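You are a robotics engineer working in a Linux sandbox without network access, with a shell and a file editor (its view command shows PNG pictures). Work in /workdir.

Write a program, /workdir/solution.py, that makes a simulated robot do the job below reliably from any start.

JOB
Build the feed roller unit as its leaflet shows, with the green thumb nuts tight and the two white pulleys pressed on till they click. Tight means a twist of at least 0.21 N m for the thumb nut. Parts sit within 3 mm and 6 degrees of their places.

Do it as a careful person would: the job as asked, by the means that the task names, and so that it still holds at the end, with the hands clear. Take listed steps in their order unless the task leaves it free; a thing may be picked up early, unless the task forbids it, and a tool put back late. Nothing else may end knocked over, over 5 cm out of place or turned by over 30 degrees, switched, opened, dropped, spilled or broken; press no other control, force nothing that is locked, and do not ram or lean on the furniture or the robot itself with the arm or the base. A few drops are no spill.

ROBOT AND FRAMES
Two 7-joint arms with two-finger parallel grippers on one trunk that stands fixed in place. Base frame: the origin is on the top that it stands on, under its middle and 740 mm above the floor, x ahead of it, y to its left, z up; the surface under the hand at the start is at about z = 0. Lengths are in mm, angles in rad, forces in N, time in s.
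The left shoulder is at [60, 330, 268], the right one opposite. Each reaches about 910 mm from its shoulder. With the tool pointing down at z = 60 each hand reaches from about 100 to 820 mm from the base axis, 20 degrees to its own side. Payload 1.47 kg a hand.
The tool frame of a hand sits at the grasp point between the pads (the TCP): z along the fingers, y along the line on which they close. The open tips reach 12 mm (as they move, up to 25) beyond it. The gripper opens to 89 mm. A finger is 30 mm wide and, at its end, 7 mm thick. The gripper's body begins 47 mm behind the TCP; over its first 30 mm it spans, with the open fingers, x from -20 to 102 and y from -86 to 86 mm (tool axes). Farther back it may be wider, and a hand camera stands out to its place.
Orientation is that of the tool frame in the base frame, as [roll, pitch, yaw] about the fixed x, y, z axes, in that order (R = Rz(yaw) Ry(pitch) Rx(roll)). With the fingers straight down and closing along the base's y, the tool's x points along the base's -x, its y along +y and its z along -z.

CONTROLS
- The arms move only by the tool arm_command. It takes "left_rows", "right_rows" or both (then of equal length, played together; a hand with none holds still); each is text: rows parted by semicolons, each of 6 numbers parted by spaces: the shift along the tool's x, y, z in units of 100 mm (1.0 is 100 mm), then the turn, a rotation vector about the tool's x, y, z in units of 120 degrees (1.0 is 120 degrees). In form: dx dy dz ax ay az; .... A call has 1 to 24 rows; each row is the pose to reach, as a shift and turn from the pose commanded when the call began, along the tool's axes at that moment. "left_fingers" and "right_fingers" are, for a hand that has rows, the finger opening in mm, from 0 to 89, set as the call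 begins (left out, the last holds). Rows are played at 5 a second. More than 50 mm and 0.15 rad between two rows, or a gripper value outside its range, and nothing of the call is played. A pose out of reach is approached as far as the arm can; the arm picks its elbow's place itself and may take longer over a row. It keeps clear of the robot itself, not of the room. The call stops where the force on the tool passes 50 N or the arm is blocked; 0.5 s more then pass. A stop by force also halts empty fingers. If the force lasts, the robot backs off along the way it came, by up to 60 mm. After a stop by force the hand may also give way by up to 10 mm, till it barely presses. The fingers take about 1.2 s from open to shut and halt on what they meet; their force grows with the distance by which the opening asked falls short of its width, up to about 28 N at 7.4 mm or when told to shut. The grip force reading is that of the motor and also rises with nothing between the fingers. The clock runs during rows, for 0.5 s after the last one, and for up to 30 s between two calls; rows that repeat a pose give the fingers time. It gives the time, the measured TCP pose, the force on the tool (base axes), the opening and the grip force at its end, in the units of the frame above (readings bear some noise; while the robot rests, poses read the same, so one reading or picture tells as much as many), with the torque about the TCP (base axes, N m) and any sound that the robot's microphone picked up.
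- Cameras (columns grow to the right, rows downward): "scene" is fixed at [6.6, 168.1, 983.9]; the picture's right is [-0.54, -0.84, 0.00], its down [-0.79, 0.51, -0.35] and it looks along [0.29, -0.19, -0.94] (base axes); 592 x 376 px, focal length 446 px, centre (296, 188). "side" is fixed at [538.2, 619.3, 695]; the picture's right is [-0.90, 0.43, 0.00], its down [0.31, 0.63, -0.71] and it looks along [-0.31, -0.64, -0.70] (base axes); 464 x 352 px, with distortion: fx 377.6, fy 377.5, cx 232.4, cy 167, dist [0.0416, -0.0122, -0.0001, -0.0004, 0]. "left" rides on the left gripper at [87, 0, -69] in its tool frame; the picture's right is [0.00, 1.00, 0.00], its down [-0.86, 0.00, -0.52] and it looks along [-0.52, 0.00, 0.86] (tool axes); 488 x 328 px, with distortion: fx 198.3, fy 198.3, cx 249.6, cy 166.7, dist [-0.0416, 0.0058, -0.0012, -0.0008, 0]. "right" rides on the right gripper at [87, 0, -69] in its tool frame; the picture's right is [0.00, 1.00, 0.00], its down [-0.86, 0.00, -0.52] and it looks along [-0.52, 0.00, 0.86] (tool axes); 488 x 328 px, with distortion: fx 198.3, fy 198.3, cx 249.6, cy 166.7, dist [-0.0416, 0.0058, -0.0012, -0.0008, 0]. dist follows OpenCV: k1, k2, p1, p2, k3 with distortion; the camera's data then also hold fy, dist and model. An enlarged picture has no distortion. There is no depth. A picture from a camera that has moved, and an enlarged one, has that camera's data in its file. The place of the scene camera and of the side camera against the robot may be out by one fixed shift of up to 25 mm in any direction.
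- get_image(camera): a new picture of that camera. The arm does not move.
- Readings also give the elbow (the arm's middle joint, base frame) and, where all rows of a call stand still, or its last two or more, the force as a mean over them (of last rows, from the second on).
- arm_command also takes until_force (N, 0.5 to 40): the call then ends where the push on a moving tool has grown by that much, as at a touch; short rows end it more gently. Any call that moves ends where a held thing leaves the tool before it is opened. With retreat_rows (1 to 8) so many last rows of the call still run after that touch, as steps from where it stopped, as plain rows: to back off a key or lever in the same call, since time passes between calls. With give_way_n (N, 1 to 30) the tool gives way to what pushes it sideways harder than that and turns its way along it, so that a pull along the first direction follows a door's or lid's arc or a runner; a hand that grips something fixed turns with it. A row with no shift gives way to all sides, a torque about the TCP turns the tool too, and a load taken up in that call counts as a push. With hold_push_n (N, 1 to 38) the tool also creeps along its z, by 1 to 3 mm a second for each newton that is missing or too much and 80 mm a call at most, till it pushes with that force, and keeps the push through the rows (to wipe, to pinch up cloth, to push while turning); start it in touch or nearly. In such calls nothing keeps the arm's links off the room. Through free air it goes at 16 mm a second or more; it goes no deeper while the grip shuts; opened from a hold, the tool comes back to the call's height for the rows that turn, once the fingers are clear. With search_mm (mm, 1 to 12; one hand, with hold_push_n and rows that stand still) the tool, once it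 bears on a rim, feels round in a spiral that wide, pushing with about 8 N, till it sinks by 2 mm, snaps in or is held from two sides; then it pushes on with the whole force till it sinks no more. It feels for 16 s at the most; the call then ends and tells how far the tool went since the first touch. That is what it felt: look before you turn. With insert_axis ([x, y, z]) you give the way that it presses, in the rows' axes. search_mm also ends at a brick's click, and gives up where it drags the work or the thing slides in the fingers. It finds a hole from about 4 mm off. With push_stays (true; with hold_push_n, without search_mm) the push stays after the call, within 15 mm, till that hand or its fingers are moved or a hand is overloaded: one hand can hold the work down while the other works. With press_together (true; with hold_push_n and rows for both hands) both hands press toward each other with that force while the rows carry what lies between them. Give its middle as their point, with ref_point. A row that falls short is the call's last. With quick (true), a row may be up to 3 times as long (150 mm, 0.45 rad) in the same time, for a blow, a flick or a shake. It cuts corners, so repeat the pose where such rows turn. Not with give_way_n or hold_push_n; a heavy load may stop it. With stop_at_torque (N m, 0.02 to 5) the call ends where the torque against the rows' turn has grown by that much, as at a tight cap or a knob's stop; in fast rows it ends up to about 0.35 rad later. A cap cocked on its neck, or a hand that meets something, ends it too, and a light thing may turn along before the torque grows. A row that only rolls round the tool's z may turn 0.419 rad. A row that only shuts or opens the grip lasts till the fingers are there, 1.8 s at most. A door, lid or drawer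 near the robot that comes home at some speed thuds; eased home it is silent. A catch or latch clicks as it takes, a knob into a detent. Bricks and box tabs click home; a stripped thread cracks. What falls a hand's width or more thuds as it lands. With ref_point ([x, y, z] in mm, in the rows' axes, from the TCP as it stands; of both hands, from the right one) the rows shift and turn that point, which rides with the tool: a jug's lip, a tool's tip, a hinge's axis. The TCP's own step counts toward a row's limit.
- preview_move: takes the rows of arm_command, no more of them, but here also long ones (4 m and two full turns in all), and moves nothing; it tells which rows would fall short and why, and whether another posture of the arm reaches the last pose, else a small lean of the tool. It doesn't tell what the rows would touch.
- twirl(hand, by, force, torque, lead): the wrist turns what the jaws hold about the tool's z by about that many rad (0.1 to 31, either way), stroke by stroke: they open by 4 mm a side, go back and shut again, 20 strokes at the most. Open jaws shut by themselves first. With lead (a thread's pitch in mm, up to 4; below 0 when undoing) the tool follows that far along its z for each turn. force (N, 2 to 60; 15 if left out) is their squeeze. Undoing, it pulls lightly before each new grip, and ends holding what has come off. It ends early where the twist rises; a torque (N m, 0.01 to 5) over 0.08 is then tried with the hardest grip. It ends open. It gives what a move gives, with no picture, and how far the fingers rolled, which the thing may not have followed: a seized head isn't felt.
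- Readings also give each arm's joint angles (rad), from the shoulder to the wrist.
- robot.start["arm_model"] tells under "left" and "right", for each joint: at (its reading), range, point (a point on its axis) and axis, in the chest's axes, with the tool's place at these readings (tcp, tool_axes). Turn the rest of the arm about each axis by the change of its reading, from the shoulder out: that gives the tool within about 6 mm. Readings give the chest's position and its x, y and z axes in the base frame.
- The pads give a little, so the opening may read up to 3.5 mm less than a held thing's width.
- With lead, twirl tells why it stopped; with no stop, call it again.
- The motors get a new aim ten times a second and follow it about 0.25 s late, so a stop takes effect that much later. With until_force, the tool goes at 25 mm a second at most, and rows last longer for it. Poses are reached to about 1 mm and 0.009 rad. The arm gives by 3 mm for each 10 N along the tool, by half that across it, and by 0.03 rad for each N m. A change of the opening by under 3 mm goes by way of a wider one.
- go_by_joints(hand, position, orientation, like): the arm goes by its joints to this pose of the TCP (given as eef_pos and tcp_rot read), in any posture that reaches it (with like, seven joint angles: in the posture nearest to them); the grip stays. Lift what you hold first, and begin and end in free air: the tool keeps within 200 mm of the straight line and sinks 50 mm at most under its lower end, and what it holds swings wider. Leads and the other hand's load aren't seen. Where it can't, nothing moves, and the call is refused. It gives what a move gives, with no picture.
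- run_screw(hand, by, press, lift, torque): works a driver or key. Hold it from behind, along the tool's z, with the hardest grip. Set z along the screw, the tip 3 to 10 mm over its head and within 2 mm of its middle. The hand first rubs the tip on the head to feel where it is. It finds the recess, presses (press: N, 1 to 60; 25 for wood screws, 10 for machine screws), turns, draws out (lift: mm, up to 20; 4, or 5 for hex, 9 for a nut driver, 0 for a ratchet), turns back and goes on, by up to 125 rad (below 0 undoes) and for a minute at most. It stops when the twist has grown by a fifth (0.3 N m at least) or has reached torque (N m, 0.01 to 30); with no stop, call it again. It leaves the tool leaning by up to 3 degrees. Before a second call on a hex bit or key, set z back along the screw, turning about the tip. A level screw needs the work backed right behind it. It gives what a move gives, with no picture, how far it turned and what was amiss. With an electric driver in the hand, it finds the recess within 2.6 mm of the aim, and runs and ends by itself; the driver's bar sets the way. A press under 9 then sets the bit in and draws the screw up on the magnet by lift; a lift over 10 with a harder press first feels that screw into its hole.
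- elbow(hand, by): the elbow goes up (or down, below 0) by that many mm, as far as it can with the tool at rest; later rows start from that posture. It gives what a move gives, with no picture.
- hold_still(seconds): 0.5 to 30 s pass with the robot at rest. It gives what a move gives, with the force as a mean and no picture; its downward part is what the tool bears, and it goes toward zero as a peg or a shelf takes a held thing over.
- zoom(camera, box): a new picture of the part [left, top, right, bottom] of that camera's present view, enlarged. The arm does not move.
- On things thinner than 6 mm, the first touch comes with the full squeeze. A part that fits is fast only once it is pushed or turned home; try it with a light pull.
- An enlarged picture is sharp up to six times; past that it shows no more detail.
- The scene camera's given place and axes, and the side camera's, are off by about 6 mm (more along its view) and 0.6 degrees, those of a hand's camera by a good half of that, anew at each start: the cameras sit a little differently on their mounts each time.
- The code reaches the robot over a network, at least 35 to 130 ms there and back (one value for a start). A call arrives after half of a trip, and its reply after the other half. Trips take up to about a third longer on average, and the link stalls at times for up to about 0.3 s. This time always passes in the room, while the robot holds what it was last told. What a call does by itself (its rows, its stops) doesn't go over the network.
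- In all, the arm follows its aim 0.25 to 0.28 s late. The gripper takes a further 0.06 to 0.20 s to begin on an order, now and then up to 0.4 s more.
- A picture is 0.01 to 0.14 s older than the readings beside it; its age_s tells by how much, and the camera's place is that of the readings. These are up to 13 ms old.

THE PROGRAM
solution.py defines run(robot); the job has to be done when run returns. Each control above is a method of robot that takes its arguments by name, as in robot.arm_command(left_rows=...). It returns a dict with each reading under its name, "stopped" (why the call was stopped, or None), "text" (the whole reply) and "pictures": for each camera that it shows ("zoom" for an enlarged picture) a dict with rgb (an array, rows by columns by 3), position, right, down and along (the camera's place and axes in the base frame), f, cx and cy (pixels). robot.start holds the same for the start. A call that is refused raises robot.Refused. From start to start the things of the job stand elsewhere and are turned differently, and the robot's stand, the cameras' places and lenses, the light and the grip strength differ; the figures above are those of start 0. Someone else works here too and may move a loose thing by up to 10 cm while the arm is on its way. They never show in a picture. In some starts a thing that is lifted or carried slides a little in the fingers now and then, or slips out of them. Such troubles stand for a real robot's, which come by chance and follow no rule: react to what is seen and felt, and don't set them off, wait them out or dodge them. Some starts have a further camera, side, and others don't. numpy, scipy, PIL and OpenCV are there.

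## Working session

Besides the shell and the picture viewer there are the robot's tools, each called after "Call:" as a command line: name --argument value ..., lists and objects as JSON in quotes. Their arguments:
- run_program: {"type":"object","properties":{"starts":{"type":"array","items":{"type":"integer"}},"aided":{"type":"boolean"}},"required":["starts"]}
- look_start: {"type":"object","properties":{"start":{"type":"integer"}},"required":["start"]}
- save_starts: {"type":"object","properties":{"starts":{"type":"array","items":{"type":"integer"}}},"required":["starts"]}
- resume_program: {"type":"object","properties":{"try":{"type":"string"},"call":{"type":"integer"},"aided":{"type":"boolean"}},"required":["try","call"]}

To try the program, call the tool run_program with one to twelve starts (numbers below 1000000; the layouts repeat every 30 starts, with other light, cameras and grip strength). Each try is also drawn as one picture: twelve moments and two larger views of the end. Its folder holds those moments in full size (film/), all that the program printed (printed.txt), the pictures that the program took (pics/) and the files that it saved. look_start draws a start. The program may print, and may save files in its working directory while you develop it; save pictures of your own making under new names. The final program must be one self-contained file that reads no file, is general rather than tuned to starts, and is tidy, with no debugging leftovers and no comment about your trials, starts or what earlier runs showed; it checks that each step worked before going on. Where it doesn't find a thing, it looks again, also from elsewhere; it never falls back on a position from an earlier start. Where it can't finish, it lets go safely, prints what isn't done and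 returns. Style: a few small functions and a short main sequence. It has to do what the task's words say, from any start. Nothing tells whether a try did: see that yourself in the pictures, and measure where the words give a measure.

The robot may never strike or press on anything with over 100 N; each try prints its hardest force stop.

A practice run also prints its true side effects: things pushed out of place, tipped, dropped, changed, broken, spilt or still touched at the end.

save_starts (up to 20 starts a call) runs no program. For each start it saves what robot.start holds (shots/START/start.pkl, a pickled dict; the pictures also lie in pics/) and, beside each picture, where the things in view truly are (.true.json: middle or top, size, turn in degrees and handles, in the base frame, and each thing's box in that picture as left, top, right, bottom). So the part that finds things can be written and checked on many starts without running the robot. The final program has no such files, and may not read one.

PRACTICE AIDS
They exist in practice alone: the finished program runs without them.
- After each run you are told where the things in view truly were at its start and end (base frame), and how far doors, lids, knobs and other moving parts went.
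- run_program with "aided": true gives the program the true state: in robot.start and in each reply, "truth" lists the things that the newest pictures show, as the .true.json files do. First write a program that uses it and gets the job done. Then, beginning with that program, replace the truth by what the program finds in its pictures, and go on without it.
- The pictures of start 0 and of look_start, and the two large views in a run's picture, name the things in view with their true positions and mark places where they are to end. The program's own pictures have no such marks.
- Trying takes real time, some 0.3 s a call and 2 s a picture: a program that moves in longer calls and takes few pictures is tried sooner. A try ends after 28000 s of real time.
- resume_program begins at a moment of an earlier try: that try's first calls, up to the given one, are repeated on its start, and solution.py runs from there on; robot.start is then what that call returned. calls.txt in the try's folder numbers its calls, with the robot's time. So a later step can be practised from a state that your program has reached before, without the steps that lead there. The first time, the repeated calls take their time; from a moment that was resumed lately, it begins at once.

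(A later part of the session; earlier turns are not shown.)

```bash
cd /workdir; cat src/10_head.py src/20_parts.py src/40_arm.py src/45_grasp.py
```

```text
"""Builds the feed roller unit.

Both hand cameras are calibrated on the base plate and survey the bench. Each
part is then measured from close by, stood upright if need be, carried over,
measured again in the fingers, fitted by touch and checked where it sits.
Lengths are in mm, angles in rad, forces in N.
"""
from collections import Counter, namedtuple
from contextlib import suppress
from functools import lru_cache
from itertools import product

import cv2
import numpy as np
from scipy.optimize import least_squares
from scipy.spatial.transform import Rotation

X, Y, Z = np.eye(3)
DEG = np.pi / 180
LEVEL = X + Y
FLIP = np.diag([1.0, -1.0, -1.0])
WRIST = 247.0


# ---------------------------------------------------------------- geometry

class Pose(namedtuple("Pose", "p R")):
    """A place and a rotation matrix; a @ b is the pose b, given in a's frame."""

    def __matmul__(self, other):
        return Pose(self.p + self.R @ other.p, self.R @ other.R)

    def inverse(self):
        return Pose(-self.R.T @ self.p, self.R.T)

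    def moved(self, shift):
        return Pose(self.p + shift, self.R)

    def carry(self, points):
        return self.p + points @ self.R.T

    @property
    def axis(self):
        return self.R[:, 2]


def unit(v):
    return v / (np.linalg.norm(v, axis=-1, keepdims=True) + 1e-12)


def apart(a, b):
    """The level distance between places."""
    return np.linalg.norm((a - b) * LEVEL, axis=-1)


def spin(vector):
    return cv2.Rodrigues(np.asarray(vector, float))[0]


def turn_between(start, end):
    """The rotation vector, in base axes, that takes one orientation to another."""
    return Rotation.from_matrix(end @ start.T).as_rotvec()


def heading(angle):
    return np.array([np.cos(angle), np.sin(angle), 0.0])


def bearing(v):
    return np.arctan2(v[1], v[0])


def wrap(angle):
    return (angle + np.pi) % (2 * np.pi) - np.pi


def tilt_of(axis):
    return np.arccos(np.clip(axis[2], -1, 1))


def leaning(azimuth, tilt):
    """The orientation whose z leans by tilt toward azimuth."""
    return spin(Z * azimuth) @ spin(Y * tilt)


def pointing_down(yaw, pitch=0.0):
    """The tool's orientation with its camera side toward yaw, raised by pitch."""
    return leaning(yaw, -pitch) @ FLIP


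def more_upright(pose, most):
    """The tool's pose, turned about the wrist till it leans by no more than most, at the same height."""
    R = spin(unit(np.cross(Z, pose.axis)) * max(0, tilt_of(-pose.axis) - most)) @ pose.R
    return Pose(pose.p + WRIST * (R[:, 2] - pose.axis) * LEVEL, R)


def spread(reach, step):
    return np.arange(-(reach // step), reach // step + 1) * step


def grid(*ranges):
    return np.stack(np.meshgrid(*ranges, indexing="ij"), -1).reshape(-1, len(ranges))


def circle(radius, centre, count):
    """Points of a level circle, each followed by its tangent."""
    angle = (np.arange(count) + 0.5) * 2 * np.pi / count
    c, s, zero = np.cos(angle), np.sin(angle), np.zeros(count)
    return np.c_[centre + radius * np.c_[c, s, zero], -s, c, zero]


def segment(start, end, count):
    """Points of a straight edge, each followed by its tangent."""
    start, end = np.asarray(start, float), np.asarray(end, float)
    share = (np.arange(count)[:, None] + 0.5) / count
    return np.c_[start + share * (end - start), np.tile(unit(end - start), (count, 1))]


class Block(namedtuple("Block", "centre half top yaw radius slope", defaults=(0.0, 0.0, 0.0))):
    """An obstacle: a rounded rectangle on the bench, with a top that may rise along its x."""

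    def offsets(self, points):
        """How far points lie beside the block, and how far over its top."""
        dx, dy = points[..., 0] - self.centre[0], points[..., 1] - self.centre[1]
        c, s = np.cos(self.yaw), np.sin(self.yaw)
        x, y = c * dx + s * dy, c * dy - s * dx
        beside = np.hypot((np.abs(x) - self.half[0]).clip(0), (np.abs(y) - self.half[1]).clip(0)) - self.radius
        return beside, points[..., 2] - self.top - self.slope * (x + self.half[0]).clip(0, 2 * self.half[0])

    def gap(self, points):
        beside, over = self.offsets(points)
        return np.maximum(beside, over * 2 / (1 + 2 * self.slope))


# ------------------------------------------------------------------- parts

class Round:
    """A turned part: cylinders (radius, length) from foot to top, about its middle."""

    rolls, handholds = np.arange(0, 360, 12) * DEG, (0.0,)

    def __init__(self, name, steps, bore=0.0, hub=0.0, chamfer=0.7, reversible=False):
        self.name, self.reversible = name, reversible
        self.length = sum(length for _, length in steps)
        self.radius = max(radius for radius, _ in steps)
        levels = np.cumsum([0] + [length for _, length in steps]) - self.length / 2
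        self.steps = np.c_[[radius for radius, _ in steps], levels[:-1], levels[1:]]
        rims = [(r, z, inward) for r, low, high in self.steps for z, inward in ((low, chamfer), (high, -chamfer))]
        rims += [(r, side * self.length / 2, -side * inward) for r, inward in ((bore, chamfer), (hub, 0)) if r
                 for side in (-1, 1)]
        self.rims = np.vstack([np.c_[circle(r, Z * z, count), np.full(count, inward)]
                               for r, z, inward in rims for count in [int(14 + 1.6 * r)]])
        self.width, self.least_width, self.long = 2 * self.radius, 2 * self.radius, self.length > 50
        low, high = self.waist = self.steps[self.steps[:, 0].argmax(), 1:]
        self.skin = np.vstack([circle(0.85 * self.radius, Z * z, 16)[:, :3] for z in np.linspace(low + 1, high - 1, 4)])
        self.corners = grid([-1, 1], [-1, 1], [-1, 1]) * (self.radius, self.radius, self.length / 2)

    def outline(self, eye):
        """The rims and flanks seen from eye, as points and tangents in the part's frame."""
        foreshortening = np.linalg.norm(np.cross(self.rims[:, 3:6], unit(eye)), axis=1)
        edges = [self.rims[np.arange(len(self.rims)) * 0.618 % 1 < foreshortening]]
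        for (radius, low, high), side in product(self.steps, (-1, 1)):
            foot = radius * heading(bearing(eye) + side * np.arccos(radius / max(np.hypot(*eye[:2]), radius)))
            count = min(int((high - low) * np.hypot(*unit(eye)[:2]) / 2.2), 16)
            edges.append(np.c_[segment(foot + Z * low, foot + Z * high, count), np.zeros(count)])
        edges = np.vstack(edges)
        edges = edges[~self.hides(edges[:, :3], eye)]
        return edges[:, :3] + edges[:, 6:] * Z, edges[:, 3:6]

    def hides(self, points, eye):
        ray, hidden = eye - points, np.zeros(len(points), bool)
        nearest = -(points[:, :2] * ray[:, :2]).sum(1) / (ray[:, :2] ** 2).sum(1)
        for radius, low, high in self.steps:
            ends = np.array([low + 0.1, high - 0.1]) - points[:, 2:]
            first, last = np.sort(ends / (ray[:, 2:] + 1e-9)).clip(0, 1).T
            passing = points[:, :2] + nearest.clip(first, last)[:, None] * ray[:, :2]
            hidden |= (last > first) & (np.hypot(*passing.T) < radius - 0.1)
        return hidden

    def depth(self, R):
        """How far the part reaches below its middle when turned by R."""
        rise = R[2, 2]
        return (self.steps[:, :1] * np.sqrt(max(1 - rise ** 2, 0)) - self.steps[:, 1:] * rise).max()

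    def block(self, pose):
        half = (np.hypot(*pose.axis[:2]) * self.length / 2, 0)
        return Block(pose.p, half, pose.p[2] + self.depth(-pose.R), bearing(pose.axis), self.radius)


class Plate:
    """A flat bar with holes (place along x, radius), about its middle; only a loose one is seen from all sides."""

    rolls, handholds, reversible, long = (0.0, np.pi), spread(36, 9), True, False

    def __init__(self, name, size, holes=(), loose=False):
        self.name, self.size = name, np.array(size, float)
        self.width, self.length, self.waist = size[1], size[2], (-size[2] / 2, size[2] / 2)
        self.corners, self.least_width = self.size / 2 * grid([-1, 1], [-1, 1], [-1, 1]), self.width
        face = self.corners[[1, 5, 7, 3]]
        self.rim = np.vstack([segment(face[k - 1], face[k], 16 + 14 * (k % 2)) for k in range(4)])
        edges = np.vstack([self.rim] + [circle(r, X * x + Z * (size[2] / 2 - 0.7), 20) for x, r in holes])
        self.edges = np.vstack([edges, edges * (1, 1, -1, 1, 1, 1)]) if loose else edges

    def outline(self, eye):
        """The edges of the faces that are turned toward eye, as points and tangents in the plate's frame."""
        points, half = self.edges[:, :3], self.size / 2
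        seen = ((np.abs(points) > half - 0.8) & (np.sign(points) * eye > half)).any(1)
        return points[seen], self.edges[seen, 3:]

    def depth(self, R):
        return np.abs(R[2]) @ self.size / 2

    def block(self, pose):
        yaw = bearing(pose.R[:, 0])
        return Block(pose.p, np.abs(spin(-Z * yaw) @ pose.R) @ self.size / 2, pose.p[2] + self.depth(pose.R), yaw)


class Leaning(Plate):
    """The upright bar that a plate fills when it is rolled about its length. Let go at its slant, it falls flat."""

    handholds, reversible = spread(78, 6), False

    def __init__(self, plate, roll):
        self.plate, self.turn, steep = plate, spin(X * roll), abs(roll) > 55 * DEG
        super().__init__(plate.name, np.abs(self.turn) @ plate.size)
        self.least_width, self.slant = plate.length, spin(X * 35 * DEG * steep)
        if not steep:
            self.waist = (-self.length / 2, plate.length - self.length / 2)

    def outline(self, eye):
        return [vectors @ self.turn.T for vectors in self.plate.outline(eye @ self.turn)]


class Frame(namedtuple("Frame", "lower upper lift")):
    """Two plates, one lifted over the other, about the lower one's middle."""

    def outline(self, eye):
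        below, above = self.lower.rim, self.upper.rim + np.r_[Z * self.lift, 0 * Z]
        passing = below[:, :3] + (eye - below[:, :3]) * self.lift / (eye[2] - below[0, 2])
        edges = np.vstack([below[(np.abs(passing) > self.upper.size / 2 + 3)[:, :2].any(1)], above])
        return edges[:, :3], edges[:, 3:]


SHAFT_X, STUD_X, STUD_TOP, UNIT_TOP, SLOPE = 17.0, 66.0, 127.0, 122.0, 1.45
BASE = Plate("base plate", (180, 80, 16), [(-SHAFT_X, 7.15), (SHAFT_X, 7.15)])
TOP = Plate("top plate", (164, 40, 10), [(-STUD_X, 4.4), (-SHAFT_X, 7.15), (SHAFT_X, 7.15), (STUD_X, 4.4)], True)
FRAME = Frame(BASE, TOP, 101.0)
PAD = Plate("pad", (225, 150, 8))
RACK = Plate("pin rack", (84, 84, 15))
BUSH = Round("bronze bush", [(7, 9.5), (11, 9)], bore=4.15)
SHAFT = Round("roller shaft", [(4, 17), (5, 77), (4, 22), (3, 14)], chamfer=0.5)
ROLLER = Round("feed roller", [(15, 22)], bore=5.2, hub=9.5, chamfer=1.0, reversible=True)
SLEEVE = Round("short sleeve", [(9, 30)], bore=5.2, reversible=True)
PILLAR = Round("long pillar", [(8, 88)], bore=4.3, reversible=True)
NUT = Round("thumb nut", [(9, 6), (14.8, 10)], bore=4.1, chamfer=0.6)
PULLEY = Round("pulley", [(13, 14)], bore=3.0, chamfer=0.2, reversible=True)

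# The leaflet's steps: the part, its places along the base plate, the height of its middle
# over the base plate's top when it is home, and the height at which its foot first engages.
Step = namedtuple("Step", "shape places middle mouth")
ON_SHAFTS, ON_STUDS = (SHAFT_X, -SHAFT_X), (STUD_X, -STUD_X)
STEPS = [Step(BUSH, ON_SHAFTS, -0.25, 0), Step(SHAFT, ON_SHAFTS, 57, 9), Step(ROLLER, ON_SHAFTS, 20, 122),
         Step(SLEEVE, ON_SHAFTS, 46, 122), Step(ROLLER, ON_SHAFTS, 72, 122), Step(PILLAR, ON_STUDS, 44, 111),
         Step(TOP, (0.0,), 93, 111), Step(NUT, ON_STUDS, 106, 111), Step(BUSH, ON_SHAFTS, 97.75, 122),
         Step(PULLEY, ON_SHAFTS, 115, 122)]
ORDER = [(step, x) for step in STEPS for x in step.places]
KIT = Counter(step.shape for step, _ in ORDER)

# What the robot reports when a part has come fast.
FAST = {NUT: "torque asked for", PULLEY: "snap"}

# Lowest and highest tint against the bench (log red/green, log green/blue), and log brightness against the surround.
TINTS = {BASE: ((-0.7, -0.15), (-0.17, 0.17)), TOP: ((-2, -2), (-0.2, -0.18)), PAD: ((-0.05, 0.1), (0.45, 0.8)),
         BUSH: ((-0.05, 0.1), (0.6, 1.6)), ROLLER: ((0.25, 0.1), (2, 2)), SLEEVE: ((-0.2, -0.3), (0.25, 0.25)),
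         NUT: ((-3, 0.1), (-0.25, 2)), PULLEY: ((-0.15, -0.15), (0.2, 0.2)),
         PILLAR: ((-0.2, -0.3), (0.3, 0.45)), SHAFT: ((-0.2, -0.3), (0.35, 0.6))}
TINTS[RACK] = TINTS[PAD]
SHADES = {SLEEVE: (-9, -0.25), PULLEY: (0, 9)}
# --------------------------------------------------------------------- arm

class Trouble(Exception):
    """A step went wrong in a way that calls for another look and another try."""


class Slip(Trouble):
    """The load has left the fingers."""


class Stuck(Exception):
    """A step cannot be finished."""


def tip_reach(width):
    """How far the finger tips stand beyond the TCP at that opening."""
    return np.sqrt(56.3 ** 2 - ((width - 17) / 2) ** 2) - 31.0


@lru_cache(maxsize=None)
def gripper(width, spacing=7):
    """Points on the gripper's and wrist's surface, in the tool frame."""
    tip, w = tip_reach(width), width / 2
    boxes = [((-15, w, tip - 42), (15, w + 7, tip), 1), ((-9, w + 7, tip - 47), (9, w + 13, tip - 11), 1),
             ((-16, w + 7, -47), (16, w + 24, tip - 43), 1), ((-16, w + 24, -60), (16, w + 38, tip - 53), 1),
             ((-16, w + 38, -85), (16, w / 1.5 + 57, -38), 1), ((-20, 0, -120), (32, 52, -47), 1),
             ((-57, 0, -118), (-33, 22, -82), 1), ((32, 0, -120), (80, 17, -88), 1),
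             ((70, 0, -97), (108, 17, -66), 1), ((-42, 0, -310), (42, 48, -120), 3)]
    points = []
    for low, high, coarse in boxes:
        inside = grid(*(np.linspace(a, b, int((b - a) / spacing / coarse) + 2) for a, b in zip(low, high)))
        points.append(inside[((inside == low) & [True, False, True] | (inside == high)).any(1)
                             | (inside[:, 1] == w)])
    return np.vstack([np.vstack(points), np.vstack(points) * (1, -1, 1)])


Load = namedtuple("Load", "shape held")


class Arm:
    """One arm with its gripper and camera, and the load that it holds."""

    def __init__(self, robot, side):
        self.robot, self.side, self.load, self.signs = robot, side, None, ""
        self.sign = 1 if side == "left" else -1
        self.shoulder = np.array([60.0, 330.0 * self.sign, 268.0])
        self.other_shoulder = np.array([95.0, -330.0 * self.sign, 262.0])
        self.note(robot.start)
        self.lens = robot.start["pictures"][side]
        self.mount = self.pose.inverse() @ camera_pose(self.lens)
        self.error, self.grey, self.base = np.zeros(6), np.ones(3), None

    def note(self, reply, aim=None):
        """Takes in a reply's readings; the aim stands unless the tool was held back from it."""
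        names = ("eef_pos", "tcp_rot", "grip_width")
        place, angles, self.width = (np.array(reply[f"{self.side}_{name}"]) for name in names)
        self.pose = Pose(place, Rotation.from_euler("xyz", angles).as_matrix())
        slack = 2.5 if "out of reach" in reply.get("text", "") else 7
        self.arrived = aim is not None and not reply["stopped"] and np.linalg.norm(aim.p - place) < slack
        self.aim = aim if self.arrived else self.pose
        self.signs += f"{reply.get('heard')} {reply.get('stopped')} "
        if self.load and (self.width < 0.62 * self.load.shape.least_width or "left the tool" in self.signs):
            lost, self.load = self.load.shape, None
            raise Slip(f"the {lost.name} slipped out of the fingers")
        return reply

    def hull(self, spacing):
        """Points on the hand, with its fingers open and shut, and on its load."""
        load = [self.load.held.carry(self.load.shape.corners)] if self.load else []
        return np.vstack([gripper(89, spacing), gripper(17, spacing), *load])

    def command(self, poses, fingers=None, **options):
        rows = [np.r_[step.p / 100, turn_between(np.eye(3), step.R) / (120 * DEG)]
                for step in (self.aim.inverse() @ pose for pose in poses)]
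        options[self.side + "_rows"] = "; ".join(" ".join(f"{value:.5f}" for value in row) for row in rows)
        if fingers is not None:
            options[self.side + "_fingers"] = float(fingers)
        return self.note(self.robot.arm_command(**options), poses[-1])

    def move(self, target, step=30.0, **options):
        """Goes straight to the target; tells whether it got there."""
        while True:
            shift, turn = target.p - self.aim.p, turn_between(self.aim.R, target.R)
            count = int(max(np.linalg.norm(shift) / step, np.linalg.norm(turn) / 0.13)) + 1
            self.command([Pose(self.aim.p + shift * k / count, spin(turn * k / count) @ self.aim.R)
                          for k in range(1, min(count, 24) + 1)], **options)
            if count <= 24 or not self.arrived:
                return self.arrived

    def shift(self, by, step=30.0, **options):
        return self.move(self.aim.moved(by), step, **options)

    def feel(self, by, step=3.0, force=5, give=1.5):
        """Shifts the tool gently, giving way sideways, till it meets something."""
        self.shift(by, step, until_force=force, give_way_n=give)

    def grip(self, width):
        return self.command([self.aim], fingers=width)

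    def twirl(self, **options):
        return self.note(self.robot.twirl(hand=self.side, **options))

    def posture(self, pose):
        """Joint angles for the pose with the elbow up and the arm in one plane."""
        wrist = pose.p - WRIST * pose.axis - self.shoulder
        azimuth, out = bearing(wrist), np.hypot(*wrist[:2]) - 76
        bend = np.arccos(np.clip((out ** 2 + wrist[2] ** 2 - 297.7 ** 2 - 351.2 ** 2) / (2 * 297.7 * 351.2), -0.92, 1))
        lift = np.arctan2(out, wrist[2]) - np.arctan2(351.2 * np.sin(bend), 297.7 + 351.2 * np.cos(bend)) - 0.178
        fold = bend + 0.401
        nod = np.pi - lift - fold - np.arcsin(pose.axis @ heading(azimuth))
        roll = wrap(bearing(pose.R[:, 1]) + np.pi / 2 - azimuth)
        return np.array([-self.sign * azimuth, lift, 0, fold, 0, nod, self.sign * roll])

    def strain(self, pose):
        """How awkward the pose is for the arm; infinite if it is out of reach."""
        wrist = pose.p - WRIST * pose.axis - self.shoulder
        out = np.hypot(*wrist[:2])
        span = np.hypot(out - 76, wrist[2])
        first, *_, nod, roll = self.posture(pose)
        if out < 130 or not 116 < span < 632 or abs(roll) > 2.85 or abs(first) > 2.6 or not -1.0 < nod < 2.6:
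            return np.inf
        cost = max(0, 260 - out) / 50 + max(0, (150 - span) / 15, (span - 570) / 40) + max(0, abs(roll) - 2.0)
        if apart(pose.p, self.other_shoulder) < 350:
            hand = pose.carry(gripper(40, 15)) - self.other_shoulder
            if np.linalg.norm(hand, axis=1).min() < 100:
                return np.inf
            cost += np.clip(125 - apart(hand, 0).min(), 0, 50) / 8
        return cost

    def swing(self, target):
        """Goes to the target by the joints, with the tool hanging nearly straight; tells whether it could."""
        if tilt_of(-self.aim.axis) > 0.45:
            self.move(more_upright(self.aim, 0.4))
        goal = more_upright(target, 0.4) if tilt_of(-target.axis) > 0.45 else target
        angles = Rotation.from_matrix(goal.R).as_euler("xyz")
        try:
            self.note(self.robot.go_by_joints(hand=self.side, position=goal.p.tolist(), orientation=angles.tolist(),
                                              like=self.posture(goal).tolist()), goal)
        except self.robot.Refused:
            return False
        return self.arrived and (goal is target or self.move(target))

    def look(self, point, size):
        """An enlarged picture, about size mm high at the point."""
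        x, y, depth = (self.pose @ self.mount).inverse().carry(point)
        half = np.clip(size / depth * self.lens["f"] / 2, 27, 164) * np.array([488 / 328, 1])
        bent = 1 + self.lens["dist"][0] * (x * x + y * y) / depth ** 2
        middle = np.array([self.lens["cx"], self.lens["cy"]]) + self.lens["f"] * bent * np.array([x, y]) / depth
        middle = middle.clip(half, np.array([488, 328]) - half)
        box = np.r_[middle - half, middle + half].round().astype(int).tolist()
        return View(self.robot.zoom(camera=self.side, box=box)["pictures"]["zoom"], depth, self.error, self.grey)

    def sights(self, eye, point):
        """Tool poses that put the camera at eye with the point in clear view, each with a cost."""
        options = []
        for yaw, pitch in product(range(0, 360, 15), range(-24, 40, 12)):
            R = pointing_down(yaw * DEG, pitch * DEG)
            x, y, z = unit(point - eye) @ R
            offside = np.hypot(np.arctan2(-x, z) / DEG - 17, np.arcsin(y) / DEG / 2) / 8
            pose = Pose(eye - R @ self.mount.p, R)
            if offside < 2 and self.strain(pose) < np.inf:
                turn = np.linalg.norm(turn_between(self.aim.R, R))
                options.append((offside ** 2 + abs(pitch) / 30 + 0.4 * turn + self.strain(pose), pose))
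        return options


# ----------------------------------------------------------- planning grips

SHOULDERS = [(60.0, 330.0, 0.0), (60.0, -330.0, 0.0)]
MAST = [Block((0, 0), (0, 0), 52, radius=54), Block((15, 0), (40, 35), 102), Block((0, 0), (0, 0), 2000, radius=30)]
# Leaflets slope up along the far side of the bench, and may do so beyond the ends of the survey too.
BOUNDS = [*MAST, Block((1000, 0), (400, 2000), 450),
          *(Block((465, y), (95, 300), 0, slope=SLOPE) for y in (-1240, 1240))]
COLUMNS = [Block(foot, (0, 0), top, radius=radius) for foot in SHOULDERS for top, radius in ((97, 83), (300, 72))]
SPARE, GRAZE, DROPS = 8, 1.0, np.r_[0:4, 4:61:3]

Grip = namedtuple("Grip", "cost arm tool held pitch")


def placed(points, poses):
    return np.array([pose.carry(points) for pose in poses])


def crowding(clouds, blocks):
    """For each cloud of points, a cost for its nearness to things; infinite if they may touch."""
    clouds = clouds.astype(np.float32)
    middle, lowest = clouds.mean((0, 1)), clouds[..., 2].min(0)
    reach = apart(clouds, middle).max(0) + 20
    gaps = [2 * clouds[..., 2].min(1)]
    for block in blocks:
        near = (reach > block.offsets(middle)[0]) & (lowest < block.top + 300 * block.slope + 10)
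        if near.any():
            gaps.append(block.gap(clouds[:, near]).min(1))
    gaps = np.array(gaps)
    return np.where(gaps < 1.5, np.inf, 10 / gaps.clip(1.5, 20) - 0.5).sum(0)


@lru_cache(maxsize=None)
def holds(shape, pitch, handhold):
    """The part's orientation in the shut fingers, pitched by so many degrees, its possible places and their costs."""
    R, tip, (low, high) = spin(Y * pitch * DEG) @ FLIP, tip_reach(shape.width), shape.waist
    anchors = grid(spread(24, 2) if pitch else [0], [0], tip - np.arange(-12, 24))
    places = anchors - R @ (handhold, 0, high - min((high - low) / 2, 12))
    contact = places[:, None] + grid([handhold], [0], np.arange(low + 0.25, high, 0.5)) @ R.T
    along, down = contact[..., 0], contact[..., 2]
    inside = (np.minimum(15 - np.abs(along), tip - down) / 4).clip(0, 1) * (down > tip - 40) + 1e-9
    enough = 20 if shape.long else min(10, 0.6 * (high - low))
    off_middle = np.abs(np.average(along, 1, inside)) + abs(handhold)
    under_foot = ((places[:, None] - grid([-15, 15], [0], [tip])) @ R)[..., 2].max(1) - shape.length / 2
    drop = (under_foot + 2).clip(0) * (abs(pitch) < 75)
    costs = 8 / np.minimum(inside.sum(1) / 2, enough) + (tip - anchors[:, 2]) / 50 + off_middle / 20 + (drop / 3) ** 2
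    possible = (inside.sum(1) > 6) & (places[:, 2] + (shape.corners @ R[2]).min() > -42)
    return R, places[possible], costs[possible]


def grips(part, arms, blocks, pitches):
    """Ways for the arms to take hold of the part where it rests, the best first."""
    shape, hand, options = part.shape, gripper(part.shape.width + SPARE), []
    tips = grid([-15, -5, 5, 15], np.outer([-1, 1], (shape.width + SPARE) / 2 + np.array([0, 7])).ravel(),
                [tip_reach(shape.width)])
    ends = [np.eye(3), FLIP][:1 + shape.reversible]
    for end, roll, pitch, handhold in product(ends, shape.rolls, pitches, shape.handholds):
        held, places, costs = holds(shape, pitch, handhold)
        R = part.pose.R @ end @ spin(Z * roll) @ held.T
        if R[2, 2] > -0.4 or abs(R[2, 1]) > 0.55 or not len(places):
            continue
        costs = costs + crowding(part.pose.p + (tips - places[:, None]) @ R.T + Z * GRAZE, blocks)
        place = places[costs.argmin()]
        tool = Pose(part.pose.p - R @ place, R)
        near = crowding(placed(hand, [tool]) + Z * GRAZE, blocks)[0]
        cost = costs.min() + 3 * R[2, 1] ** 2 + 2 * (1 + R[2, 2]) + near / 2
        options += [Grip(cost + arm.strain(tool), arm, tool, Pose(place, held), pitch) for arm in arms]
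    return sorted((grip for grip in options if grip.cost < np.inf), key=lambda grip: grip.cost)


def squared(part):
    """A plate in any pose, as the upright bar that it fills."""
    along = part.pose.R[:, 0]
    across = unit(np.cross(Z, along))
    R = np.c_[along, across, np.cross(along, across)]
    _, sideways, upward = part.pose.axis @ R
    return Fit(Leaning(part.shape, -np.arctan(sideways / upward)), Pose(part.pose.p, R), part.score)


def release(shape, tool, blocks, most_drop):
    """The best pose, at the tool pose or straight over it, in which to open the fingers, with its cost."""
    drops, hand = DROPS[DROPS <= most_drop], tool.carry(gripper(shape.width + SPARE))
    costs = crowding(hand + Z * drops[:, None, None], blocks) / 2 + drops / 4
    return costs.min() + 2 * (1 + tool.R[2, 2]), tool.moved(Z * drops[costs.argmin()])


def alike(shape, seat):
    """The poses, turned about the vertical, in which the part fills the same seat."""
    return [Pose(seat.p, spin(Z * roll) @ seat.R) for roll in shape.rolls]


def deliveries(shape, held, seats, blocks, most_drop):
    """Tool poses from which the held part can be let go at one of the seats or a little over it, each with a cost."""
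    tools = [seat @ held.inverse() for seat in seats]
    return [release(shape, tool, blocks, most_drop) for tool in tools if tool.R[2, 2] < -0.3]


def easiest(arm, options):
    """Of tool poses with costs, unlike ones that the arm can take, with what they cost it, the best first."""
    kept = []
    for cost, tool in sorted(((cost + arm.strain(tool), tool) for cost, tool in options), key=lambda option: option[0]):
        if cost < np.inf and all(np.linalg.norm(turn_between(other.R, tool.R)) + apart(other.p, tool.p) / 60 > 0.6
                                 for _, other in kept):
            kept.append((cost, tool))
    return kept
```

```bash
cd /workdir; cat src/50_bench.py
```

```text
# ------------------------------------------------------------------- bench

SURVEY = [(400, 850), (130, 760), (400, 600), (60, 520), (400, 350), (190, 330), (400, 110), (110, 130)]
PARKING = [(110.0, 810.0, 400.0), (130.0, 680.0, 400.0), (350.0, 600.0, 420.0)]
KIT_REACH, SEARCH_REACH, BENCH_BACK = 385, 530, -75
HOLDERS = {SHAFT: 12, PILLAR: 4}  # the radius of the socket or peg that a standing long part leaves behind
TALL_THINGS = Block((300, 0), (300, 1000), 200)


def without(fits, fit):
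    return [other for other in fits if other is not fit]


def size_of(shape):
    """How much of the scene a close picture of the part should take in."""
    return 130 if isinstance(shape, Plate) else max(60, shape.length)


def seat_on(base, step, x):
    """Where a part belongs on a base plate with that pose."""
    return Pose(base.carry(np.array([x, 0, BASE.length / 2 + step.middle])), base.R)


def entry(step):
    """How far over its seat a part first engages."""
    return step.mouth - step.middle + step.shape.length / 2


def leeway(step):
    """How far over its seat a part may be let go and still get home."""
    return 0 if step.shape in FAST else entry(step) - 7


def on_unit(views, base, step, x):
    """The fit of a part at its seat, or anywhere over it if that is clearly better; a shaft may lean."""
    shape, foot, fits = step.shape, Pose(base.carry(X * x), base.R), []
    poses = [foot @ Pose(0 * X, spin(lean)) @ foot.inverse() @ seat_on(base, step, x)
             for lean in grid(*[spread(0.031 * (x in ON_SHAFTS), 0.015)] * 2, [0])]
    for heights, give, doubt in ((spread(1.5, 0.7), 0.5, 0), (np.arange(2.8, entry(step) + 12, 0.7), 2, 0.06)):
        for rough in scan(views, shape, poses, grid(spread(0.9, 0.8), spread(0.9, 0.8), heights))[:4]:
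            _, pose, score = refine(views, shape, rough.pose, (1, 1, give, 0.01, 0.01, 0.005))
            likeness = max(view.likeness(shape, pose) for view in views) if shape in SHADES else 1
            fits.append(Fit(shape, pose, score * (0.8 + 0.2 * likeness) - doubt))
    return best(fits)


class Bench:
    """The arms, what is known to stand around them, and safe ways of moving and looking."""

    def __init__(self, robot):
        self.arms, self.active = [Arm(robot, "left"), Arm(robot, "right")], None
        self.base, self.tiles, self.fixtures = None, [], [TALL_THINGS]
        self.loose, self.done, self.hints, self.refuted = [], [], [], []

    def fitted(self):
        return [Fit(step.shape, seat_on(self.base, step, x), 1.0) for step, x in self.done]

    def things(self, but=None):
        """All that stands on the bench, as blocks."""
        blocks = [fit.shape.block(fit.pose) for fit in without(self.loose + self.fitted() + self.hints, but)]
        if self.base is not None:
            blocks += [Block(self.base.carry(X * x), (0, 0), STUD_TOP, radius=4) for x in ON_STUDS]
            blocks.append(BASE.block(self.base))
        return self.fixtures + blocks

    def blocks(self, but=None):
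        return self.things(but) + BOUNDS + COLUMNS

    def safe_height(self, arm, target):
        """The height of the TCP at which the hand and its load clear everything on the way."""
        ends = [more_upright(pose, 0.4).p - arm.shoulder for pose in (arm.aim, target)]
        way = [arm.shoulder * LEVEL + radius * heading(azimuth) for radius, azimuth in
               np.linspace(*[(np.hypot(*end[:2]), bearing(end)) for end in ends], 12)]
        way += [arm.aim.p * LEVEL, target.p * LEVEL]
        points = np.vstack([arm.hull(60) @ more_upright(pose, lean).R.T
                            for pose in (arm.aim, target) for lean in (0, 2)])
        points = np.vstack([points @ spin(Z * k * np.pi / 5) for k in range(10)]) + np.array(way)[:, None]
        height = 100 - points[..., 2].min()
        for beside, over in (block.offsets(points) for block in self.things()):
            height = max(height, 50 - over[beside < 45].min(initial=np.inf))
        return height

    def perches(self, arm, pose, height):
        """Poses at that height with a straight, free way to the pose: first the one right over it."""
        top, options = pose.moved(Z * max(height - pose.p[2], 0)), []
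        yield top
        for reach, k in product((60, 130) if height > pose.p[2] + 10 else (), range(8)):
            perch = top.moved(reach * heading(k * np.pi / 4))
            way = placed(arm.hull(15), [pose.moved((perch.p - pose.p) * share) for share in (1, 0.8, 0.6, 0.4, 0.2)])
            room = min(apart(perch.p, place) for place in (*SHOULDERS, 0 * X))
            near = crowding(way, self.things() + BOUNDS) + np.minimum(crowding(way, COLUMNS), 10)
            options.append((near.mean() + reach / 100 + 400 / room, perch))
        yield from (perch for _, perch in easiest(arm, options)[:5])

    def rise(self, arm, height):
        return arm.aim.p[2] > height - 5 or any(map(arm.move, self.perches(arm, arm.aim, height)))

    def travel(self, arm, target):
        """Rises, swings over and comes down to the target; tells whether the arm got there."""
        if self.active not in (None, arm):
            self.park(self.active)
        self.active = arm
        height = self.safe_height(arm, target)
        return (self.rise(arm, height) and any(map(arm.swing, self.perches(arm, target, height)))
                and (height <= target.p[2] or arm.move(target, 20)))

    def park(self, arm):
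        """Takes the arm out to its own side."""
        self.rise(arm, 330)
        places = (np.array([x, y * arm.sign, z]) for x, y, z in PARKING)
        if not any(arm.swing(Pose(place, pointing_down(1.4 * arm.sign))) for place in places):
            raise Trouble(f"the {arm.side} arm cannot get out of the way")
        self.active = None

    def ready_arms(self):
        return [arm for arm in self.arms if arm.base is not None]

    def handiest(self, place):
        """The arm that looks best at that place."""
        def cost(arm):
            away = apart(place, arm.shoulder)
            return max(300 - away, 0, 3 * (away - 520)) + away / 10 - 60 * (arm is self.active)

        return min(self.ready_arms(), key=cost)

    def clear_sights(self, arm, eye, point):
        options = arm.sights(eye, point)
        if not options:
            return []
        near = crowding(placed(arm.hull(20), [pose for _, pose in options]), self.blocks())
        return [option for option, cost in zip(options, near) if cost < 0.5]

    def observe(self, arm, point, offset, size):
        """A picture of the point from about that offset, or from the nearest place that the arm can take."""
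        for k in range(6):
            eye = point + offset + Z * 15 * k
            out = (eye - arm.shoulder) * LEVEL
            eye += unit(out) * np.clip(450 - np.linalg.norm(out), -45 * k, 45 * k)
            for _, pose in sorted(self.clear_sights(arm, eye, point), key=lambda option: option[0])[:2]:
                if self.travel(arm, pose):
                    return [arm.look(point, size)]
        return []

    def overlook(self, arm, place, offset=0.0):
        """A survey picture of the bench round that place."""
        out = (place - arm.shoulder) * LEVEL
        away = np.linalg.norm(out)
        return self.observe(arm, place, offset + Z * 500 + unit(out) * (np.clip(away, 330, 560) - away), 380)

    def calibrate(self, arm):
        """Views the base plate in as many different ways as the arm allows, and fits the camera to them."""
        middle = self.base.p
        eyes = [middle + Z * 280 + 140 * heading(k * np.pi / 4) for k in range(8)] + [middle + Z * 290]
        poses = [pose for eye in eyes for _, pose in self.clear_sights(arm, eye, middle) if arm.strain(pose) < 1.5]
        if len(poses) < 20:
            return
        traits = np.array([np.r_[pose.R[:, 0], 2 * pose.axis, 3 * unit((pose @ arm.mount).inverse().carry(middle))]
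                           for pose in poses])
        novelty, chosen = np.linalg.norm(traits - traits.mean(0), axis=1), []
        for _ in range(9):
            chosen.append(poses[novelty.argmax()])
            likeness = np.linalg.norm(traits - traits[novelty.argmax()], axis=1)
            novelty = np.minimum(novelty + 9 * (len(chosen) == 1), likeness)
        chosen.sort(key=lambda pose: arm.posture(pose)[6])
        views = [arm.look(middle, 190) for pose in chosen if self.travel(arm, pose)]
        if len(views) > 5:
            error, fit = calibrate(views, self.base)
            if fit.score > 0.45:
                arm.error, arm.base, self.base = error, fit.pose, fit.pose

    def survey_spots(self):
        return [(arm, np.array([x, y * arm.sign, 0.0])) for arm in self.arms for x, y in SURVEY]

    def survey(self, offset):
        """Maps the bench, calibrates the cameras and takes stock of the parts."""
        tiles = {}
        for arm in self.arms:
            tiles[arm] = [view for owner, spot in self.survey_spots() if owner is arm
                          for view in self.overlook(arm, spot, offset)]
            arm.grey = bench_colour(tiles[arm])
            for view in tiles[arm]:
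                view.grey = arm.grey
        views = self.tiles = sum(tiles.values(), [])
        self.base = best(plates(views, BASE)).pose
        if self.base is None:
            raise Trouble("the base plate is not to be seen")
        boards = leaflets(views)
        self.fixtures = boards + [Block(self.base.p + 60 * X, (130, 330), 142)]
        for arm in self.arms[::-1]:
            self.calibrate(arm)
            for view in tiles[arm]:
                view.correct(arm.error)
        if not self.ready_arms():
            raise Trouble("the base plate cannot be measured")
        pads = [pad.pose for pad in plates(views, PAD, self.base.p)[:2]]
        racks = [rack.pose for rack in plates(views, RACK, self.base.p) if rack.score > 0.55]
        self.fixtures = [*boards, *map(PAD.block, pads), *map(RACK.block, racks),
                         *(Block(rack.p, (31, 31), 55, bearing(rack.R[:, 0])) for rack in racks)]
        self.follow(self.corner_hints(pads))
        hints = distinct([hint for view in views for hint in self.hints_in(view)])
        hints = [hint for hint in hints if abs(hint.pose.p[1] - self.base.p[1]) < KIT_REACH]
        self.follow(hints + self.plate_hints(views))

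    def take_stock(self):
        """Surveys the bench, from other places too if need be."""
        for offset in (0 * X, 110 * Y, -110 * X):
            try:
                for arm in self.arms:
                    self.park(arm)
                self.survey(offset)
                return self.search(None)
            except Trouble as trouble:
                print(trouble)
        raise Stuck("the bench could not be surveyed")

    def track(self, arm, views):
        """Follows the base plate, should these views show that it has shifted; gives how far."""
        for reach, turns in ((20, spread(0.2, 0.02)), (110, spread(0.8, 0.02))):
            poses = [Pose(arm.base.p, spin(Z * turn) @ arm.base.R) for turn in turns]
            shifts = grid(spread(reach, 0.8), spread(reach, 0.8), [0.0])
            fit = best(refine(views, shape, scan(views, shape, poses, shifts)[0].pose, (2, 2, 0, 0, 0, 0.02))
                       for shape in (BASE, FRAME))
            shift = apart(fit.pose.carry(BASE.corners), arm.base.carry(BASE.corners)).max()
            if fit.score > 0.35:
                change = fit.pose @ arm.base.inverse()
                for each in self.ready_arms() if shift > 1.0 else ():
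                    self.base = each.base = change @ each.base
                return shift
        return 0.0

    def inspect(self, arm, step, x, enough):
        """Measures the base plate anew; gives the part's fit on or over its seat, if it scores enough."""
        wide, close = [], []
        for along in (0, 70, -50):
            seat = seat_on(arm.base, step, x)
            for side in (1, -1):
                offset = seat.R @ (along * np.sign(x or side), side * 110, 290 - seat.p[2] / 2)
                for view in self.observe(arm, seat.p, offset, size_of(step.shape) + 25):
                    close.append(view)
                    wide.append(arm.look(arm.base.p, 200))
            if len(close) > 1 and self.track(arm, wide) > 12:
                wide, close = [], []
            if len(close) > 1:
                fit = on_unit(close, arm.base, step, x)
                if fit.score > enough:
                    return fit
        return None

    # ------------------------------------------------------- keeping stock

    def corner_hints(self, pads):
        """The long parts stand in corners of the pads, the shafts on the side of the base plate."""
        hints = []
        for pad, x, y in product(pads, (-90, 90), (-56, 56)):
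            corner = pad.carry(np.array([x, y, PAD.length / 2]))
            shape = SHAFT if abs(corner[1] - self.base.p[1]) < abs(pad.p[1] - self.base.p[1]) else PILLAR
            hints.append(Fit(shape, Pose(corner + Z * shape.length / 2, np.eye(3)), corner[0] / 1000))
        return hints

    def missing(self):
        return KIT - Counter(fit.shape for fit in self.loose + self.fitted())

    def hints_in(self, view):
        """What a survey picture shows of the missing turned parts."""
        shapes = [shape for shape in self.missing() if shape is not TOP]
        solids = [block for block in self.blocks() if block.radius or block.slope or block.top > 30]
        hints = sightings(view, shapes, solids) + rods(view, [shape for shape in shapes if shape.long], solids)
        return [hint for hint in hints if hint.score > 0.15 and hint.pose.p[0] > BENCH_BACK
                and abs(hint.pose.p[1] - self.base.p[1]) < SEARCH_REACH]

    def plate_hints(self, views):
        hints = plates(views, TOP, self.base.p, 0.15) if views and TOP in self.missing() else []
        return [hint for hint in hints if all(block.gap(hint.pose.p) > 0 for block in self.fixtures if block.slope)]

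    def known(self, fit):
        """Whether that place has been accounted for."""
        others = self.loose + self.fitted() + [other for other in self.refuted if other.shape is fit.shape]
        return any(apart(fit.pose.p, other.pose.p) < 9 for other in others if sprawls(other) == sprawls(fit))

    def follow(self, hints):
        """Looks closely at the likeliest hints till nothing is missing or none is left."""
        hints = sorted(hints, key=lambda hint: -hint.score)
        while True:
            hints = [hint for hint in hints if not self.known(hint)]
            self.hints = [hint for shape, count in self.missing().items()
                          for hint in [hint for hint in hints if hint.shape is shape][:count]]
            if not self.hints:
                return
            here = self.active.aim.p if self.active else self.base.p
            hint = min(self.hints,
                       key=lambda hint: (self.handiest(hint.pose.p) is not self.active, apart(hint.pose.p, here)))
            part = self.examine(hint)
            if part and not self.known(part):
                self.loose.append(part)
                if part.shape in HOLDERS and tilt_of(part.pose.axis) < 0.1:
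                    self.fixtures.append(Block(part.pose.p, (0, 0), 25, radius=HOLDERS[part.shape]))
            else:
                self.refuted.append(hint)
            hints = without(hints, hint)

    def examine(self, hint):
        """The missing part that close views show at a hint, if any."""
        place, views = hint.pose.p, []
        arm = self.handiest(place)
        out = unit((place - arm.shoulder) * LEVEL)
        shapes = [shape for shape in self.missing() if shape is not TOP and shape.long == hint.shape.long]
        size = 170 if hint.shape is TOP else max(80, hint.shape.length * (0.9 + 0.3 * np.hypot(*hint.pose.axis[:2])))
        for way, enough in ((np.cross(Z, out), 0.62), (out, 0.5)):
            for side in (1, -1):
                views += self.observe(arm, place, Z * (265 - place[2] / 2) + 75 * side * way, size)
            if len(views) < 2:
                continue
            if hint.shape is TOP:
                part = best(identify_plate(views, TOP, hint.pose, way is out))
            else:
                part = best(fit for shape in shapes for toppled in {False, way is out}
                            for fit in identify(views, shape, hint.pose, toppled))
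            if part.score > enough - 0.06 * (part.shape is not None and part.shape.long and sprawls(part)):
                return part
        return None

    def search(self, last_seen):
        """Looks for missing parts: where one was last seen, where the bench has changed, then from other sides."""
        self.refuted = []
        self.follow([last_seen] if last_seen else [])
        place = (last_seen.pose if last_seen else self.base).p
        spots = sorted(self.survey_spots(), key=lambda spot: apart(spot[1], place))
        for offset, spared in ((0, 0), (110, KIT_REACH), (-110, KIT_REACH)):
            faint, views, self.refuted = [], [], []
            for arm, spot in spots:
                if self.missing() and apart(spot, self.base.p) < 700:
                    for view in self.overlook(arm, spot, offset * Y):
                        views.append(view)
                        self.follow(self.plate_hints(views))
                        view.forget(self.tiles, Block(self.base.p * Y, (700, spared), 0))
                        faint = distinct(faint + self.hints_in(view))
                        self.follow([hint for hint in faint if hint.score > 0.3])
            self.follow(faint[:12])
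```

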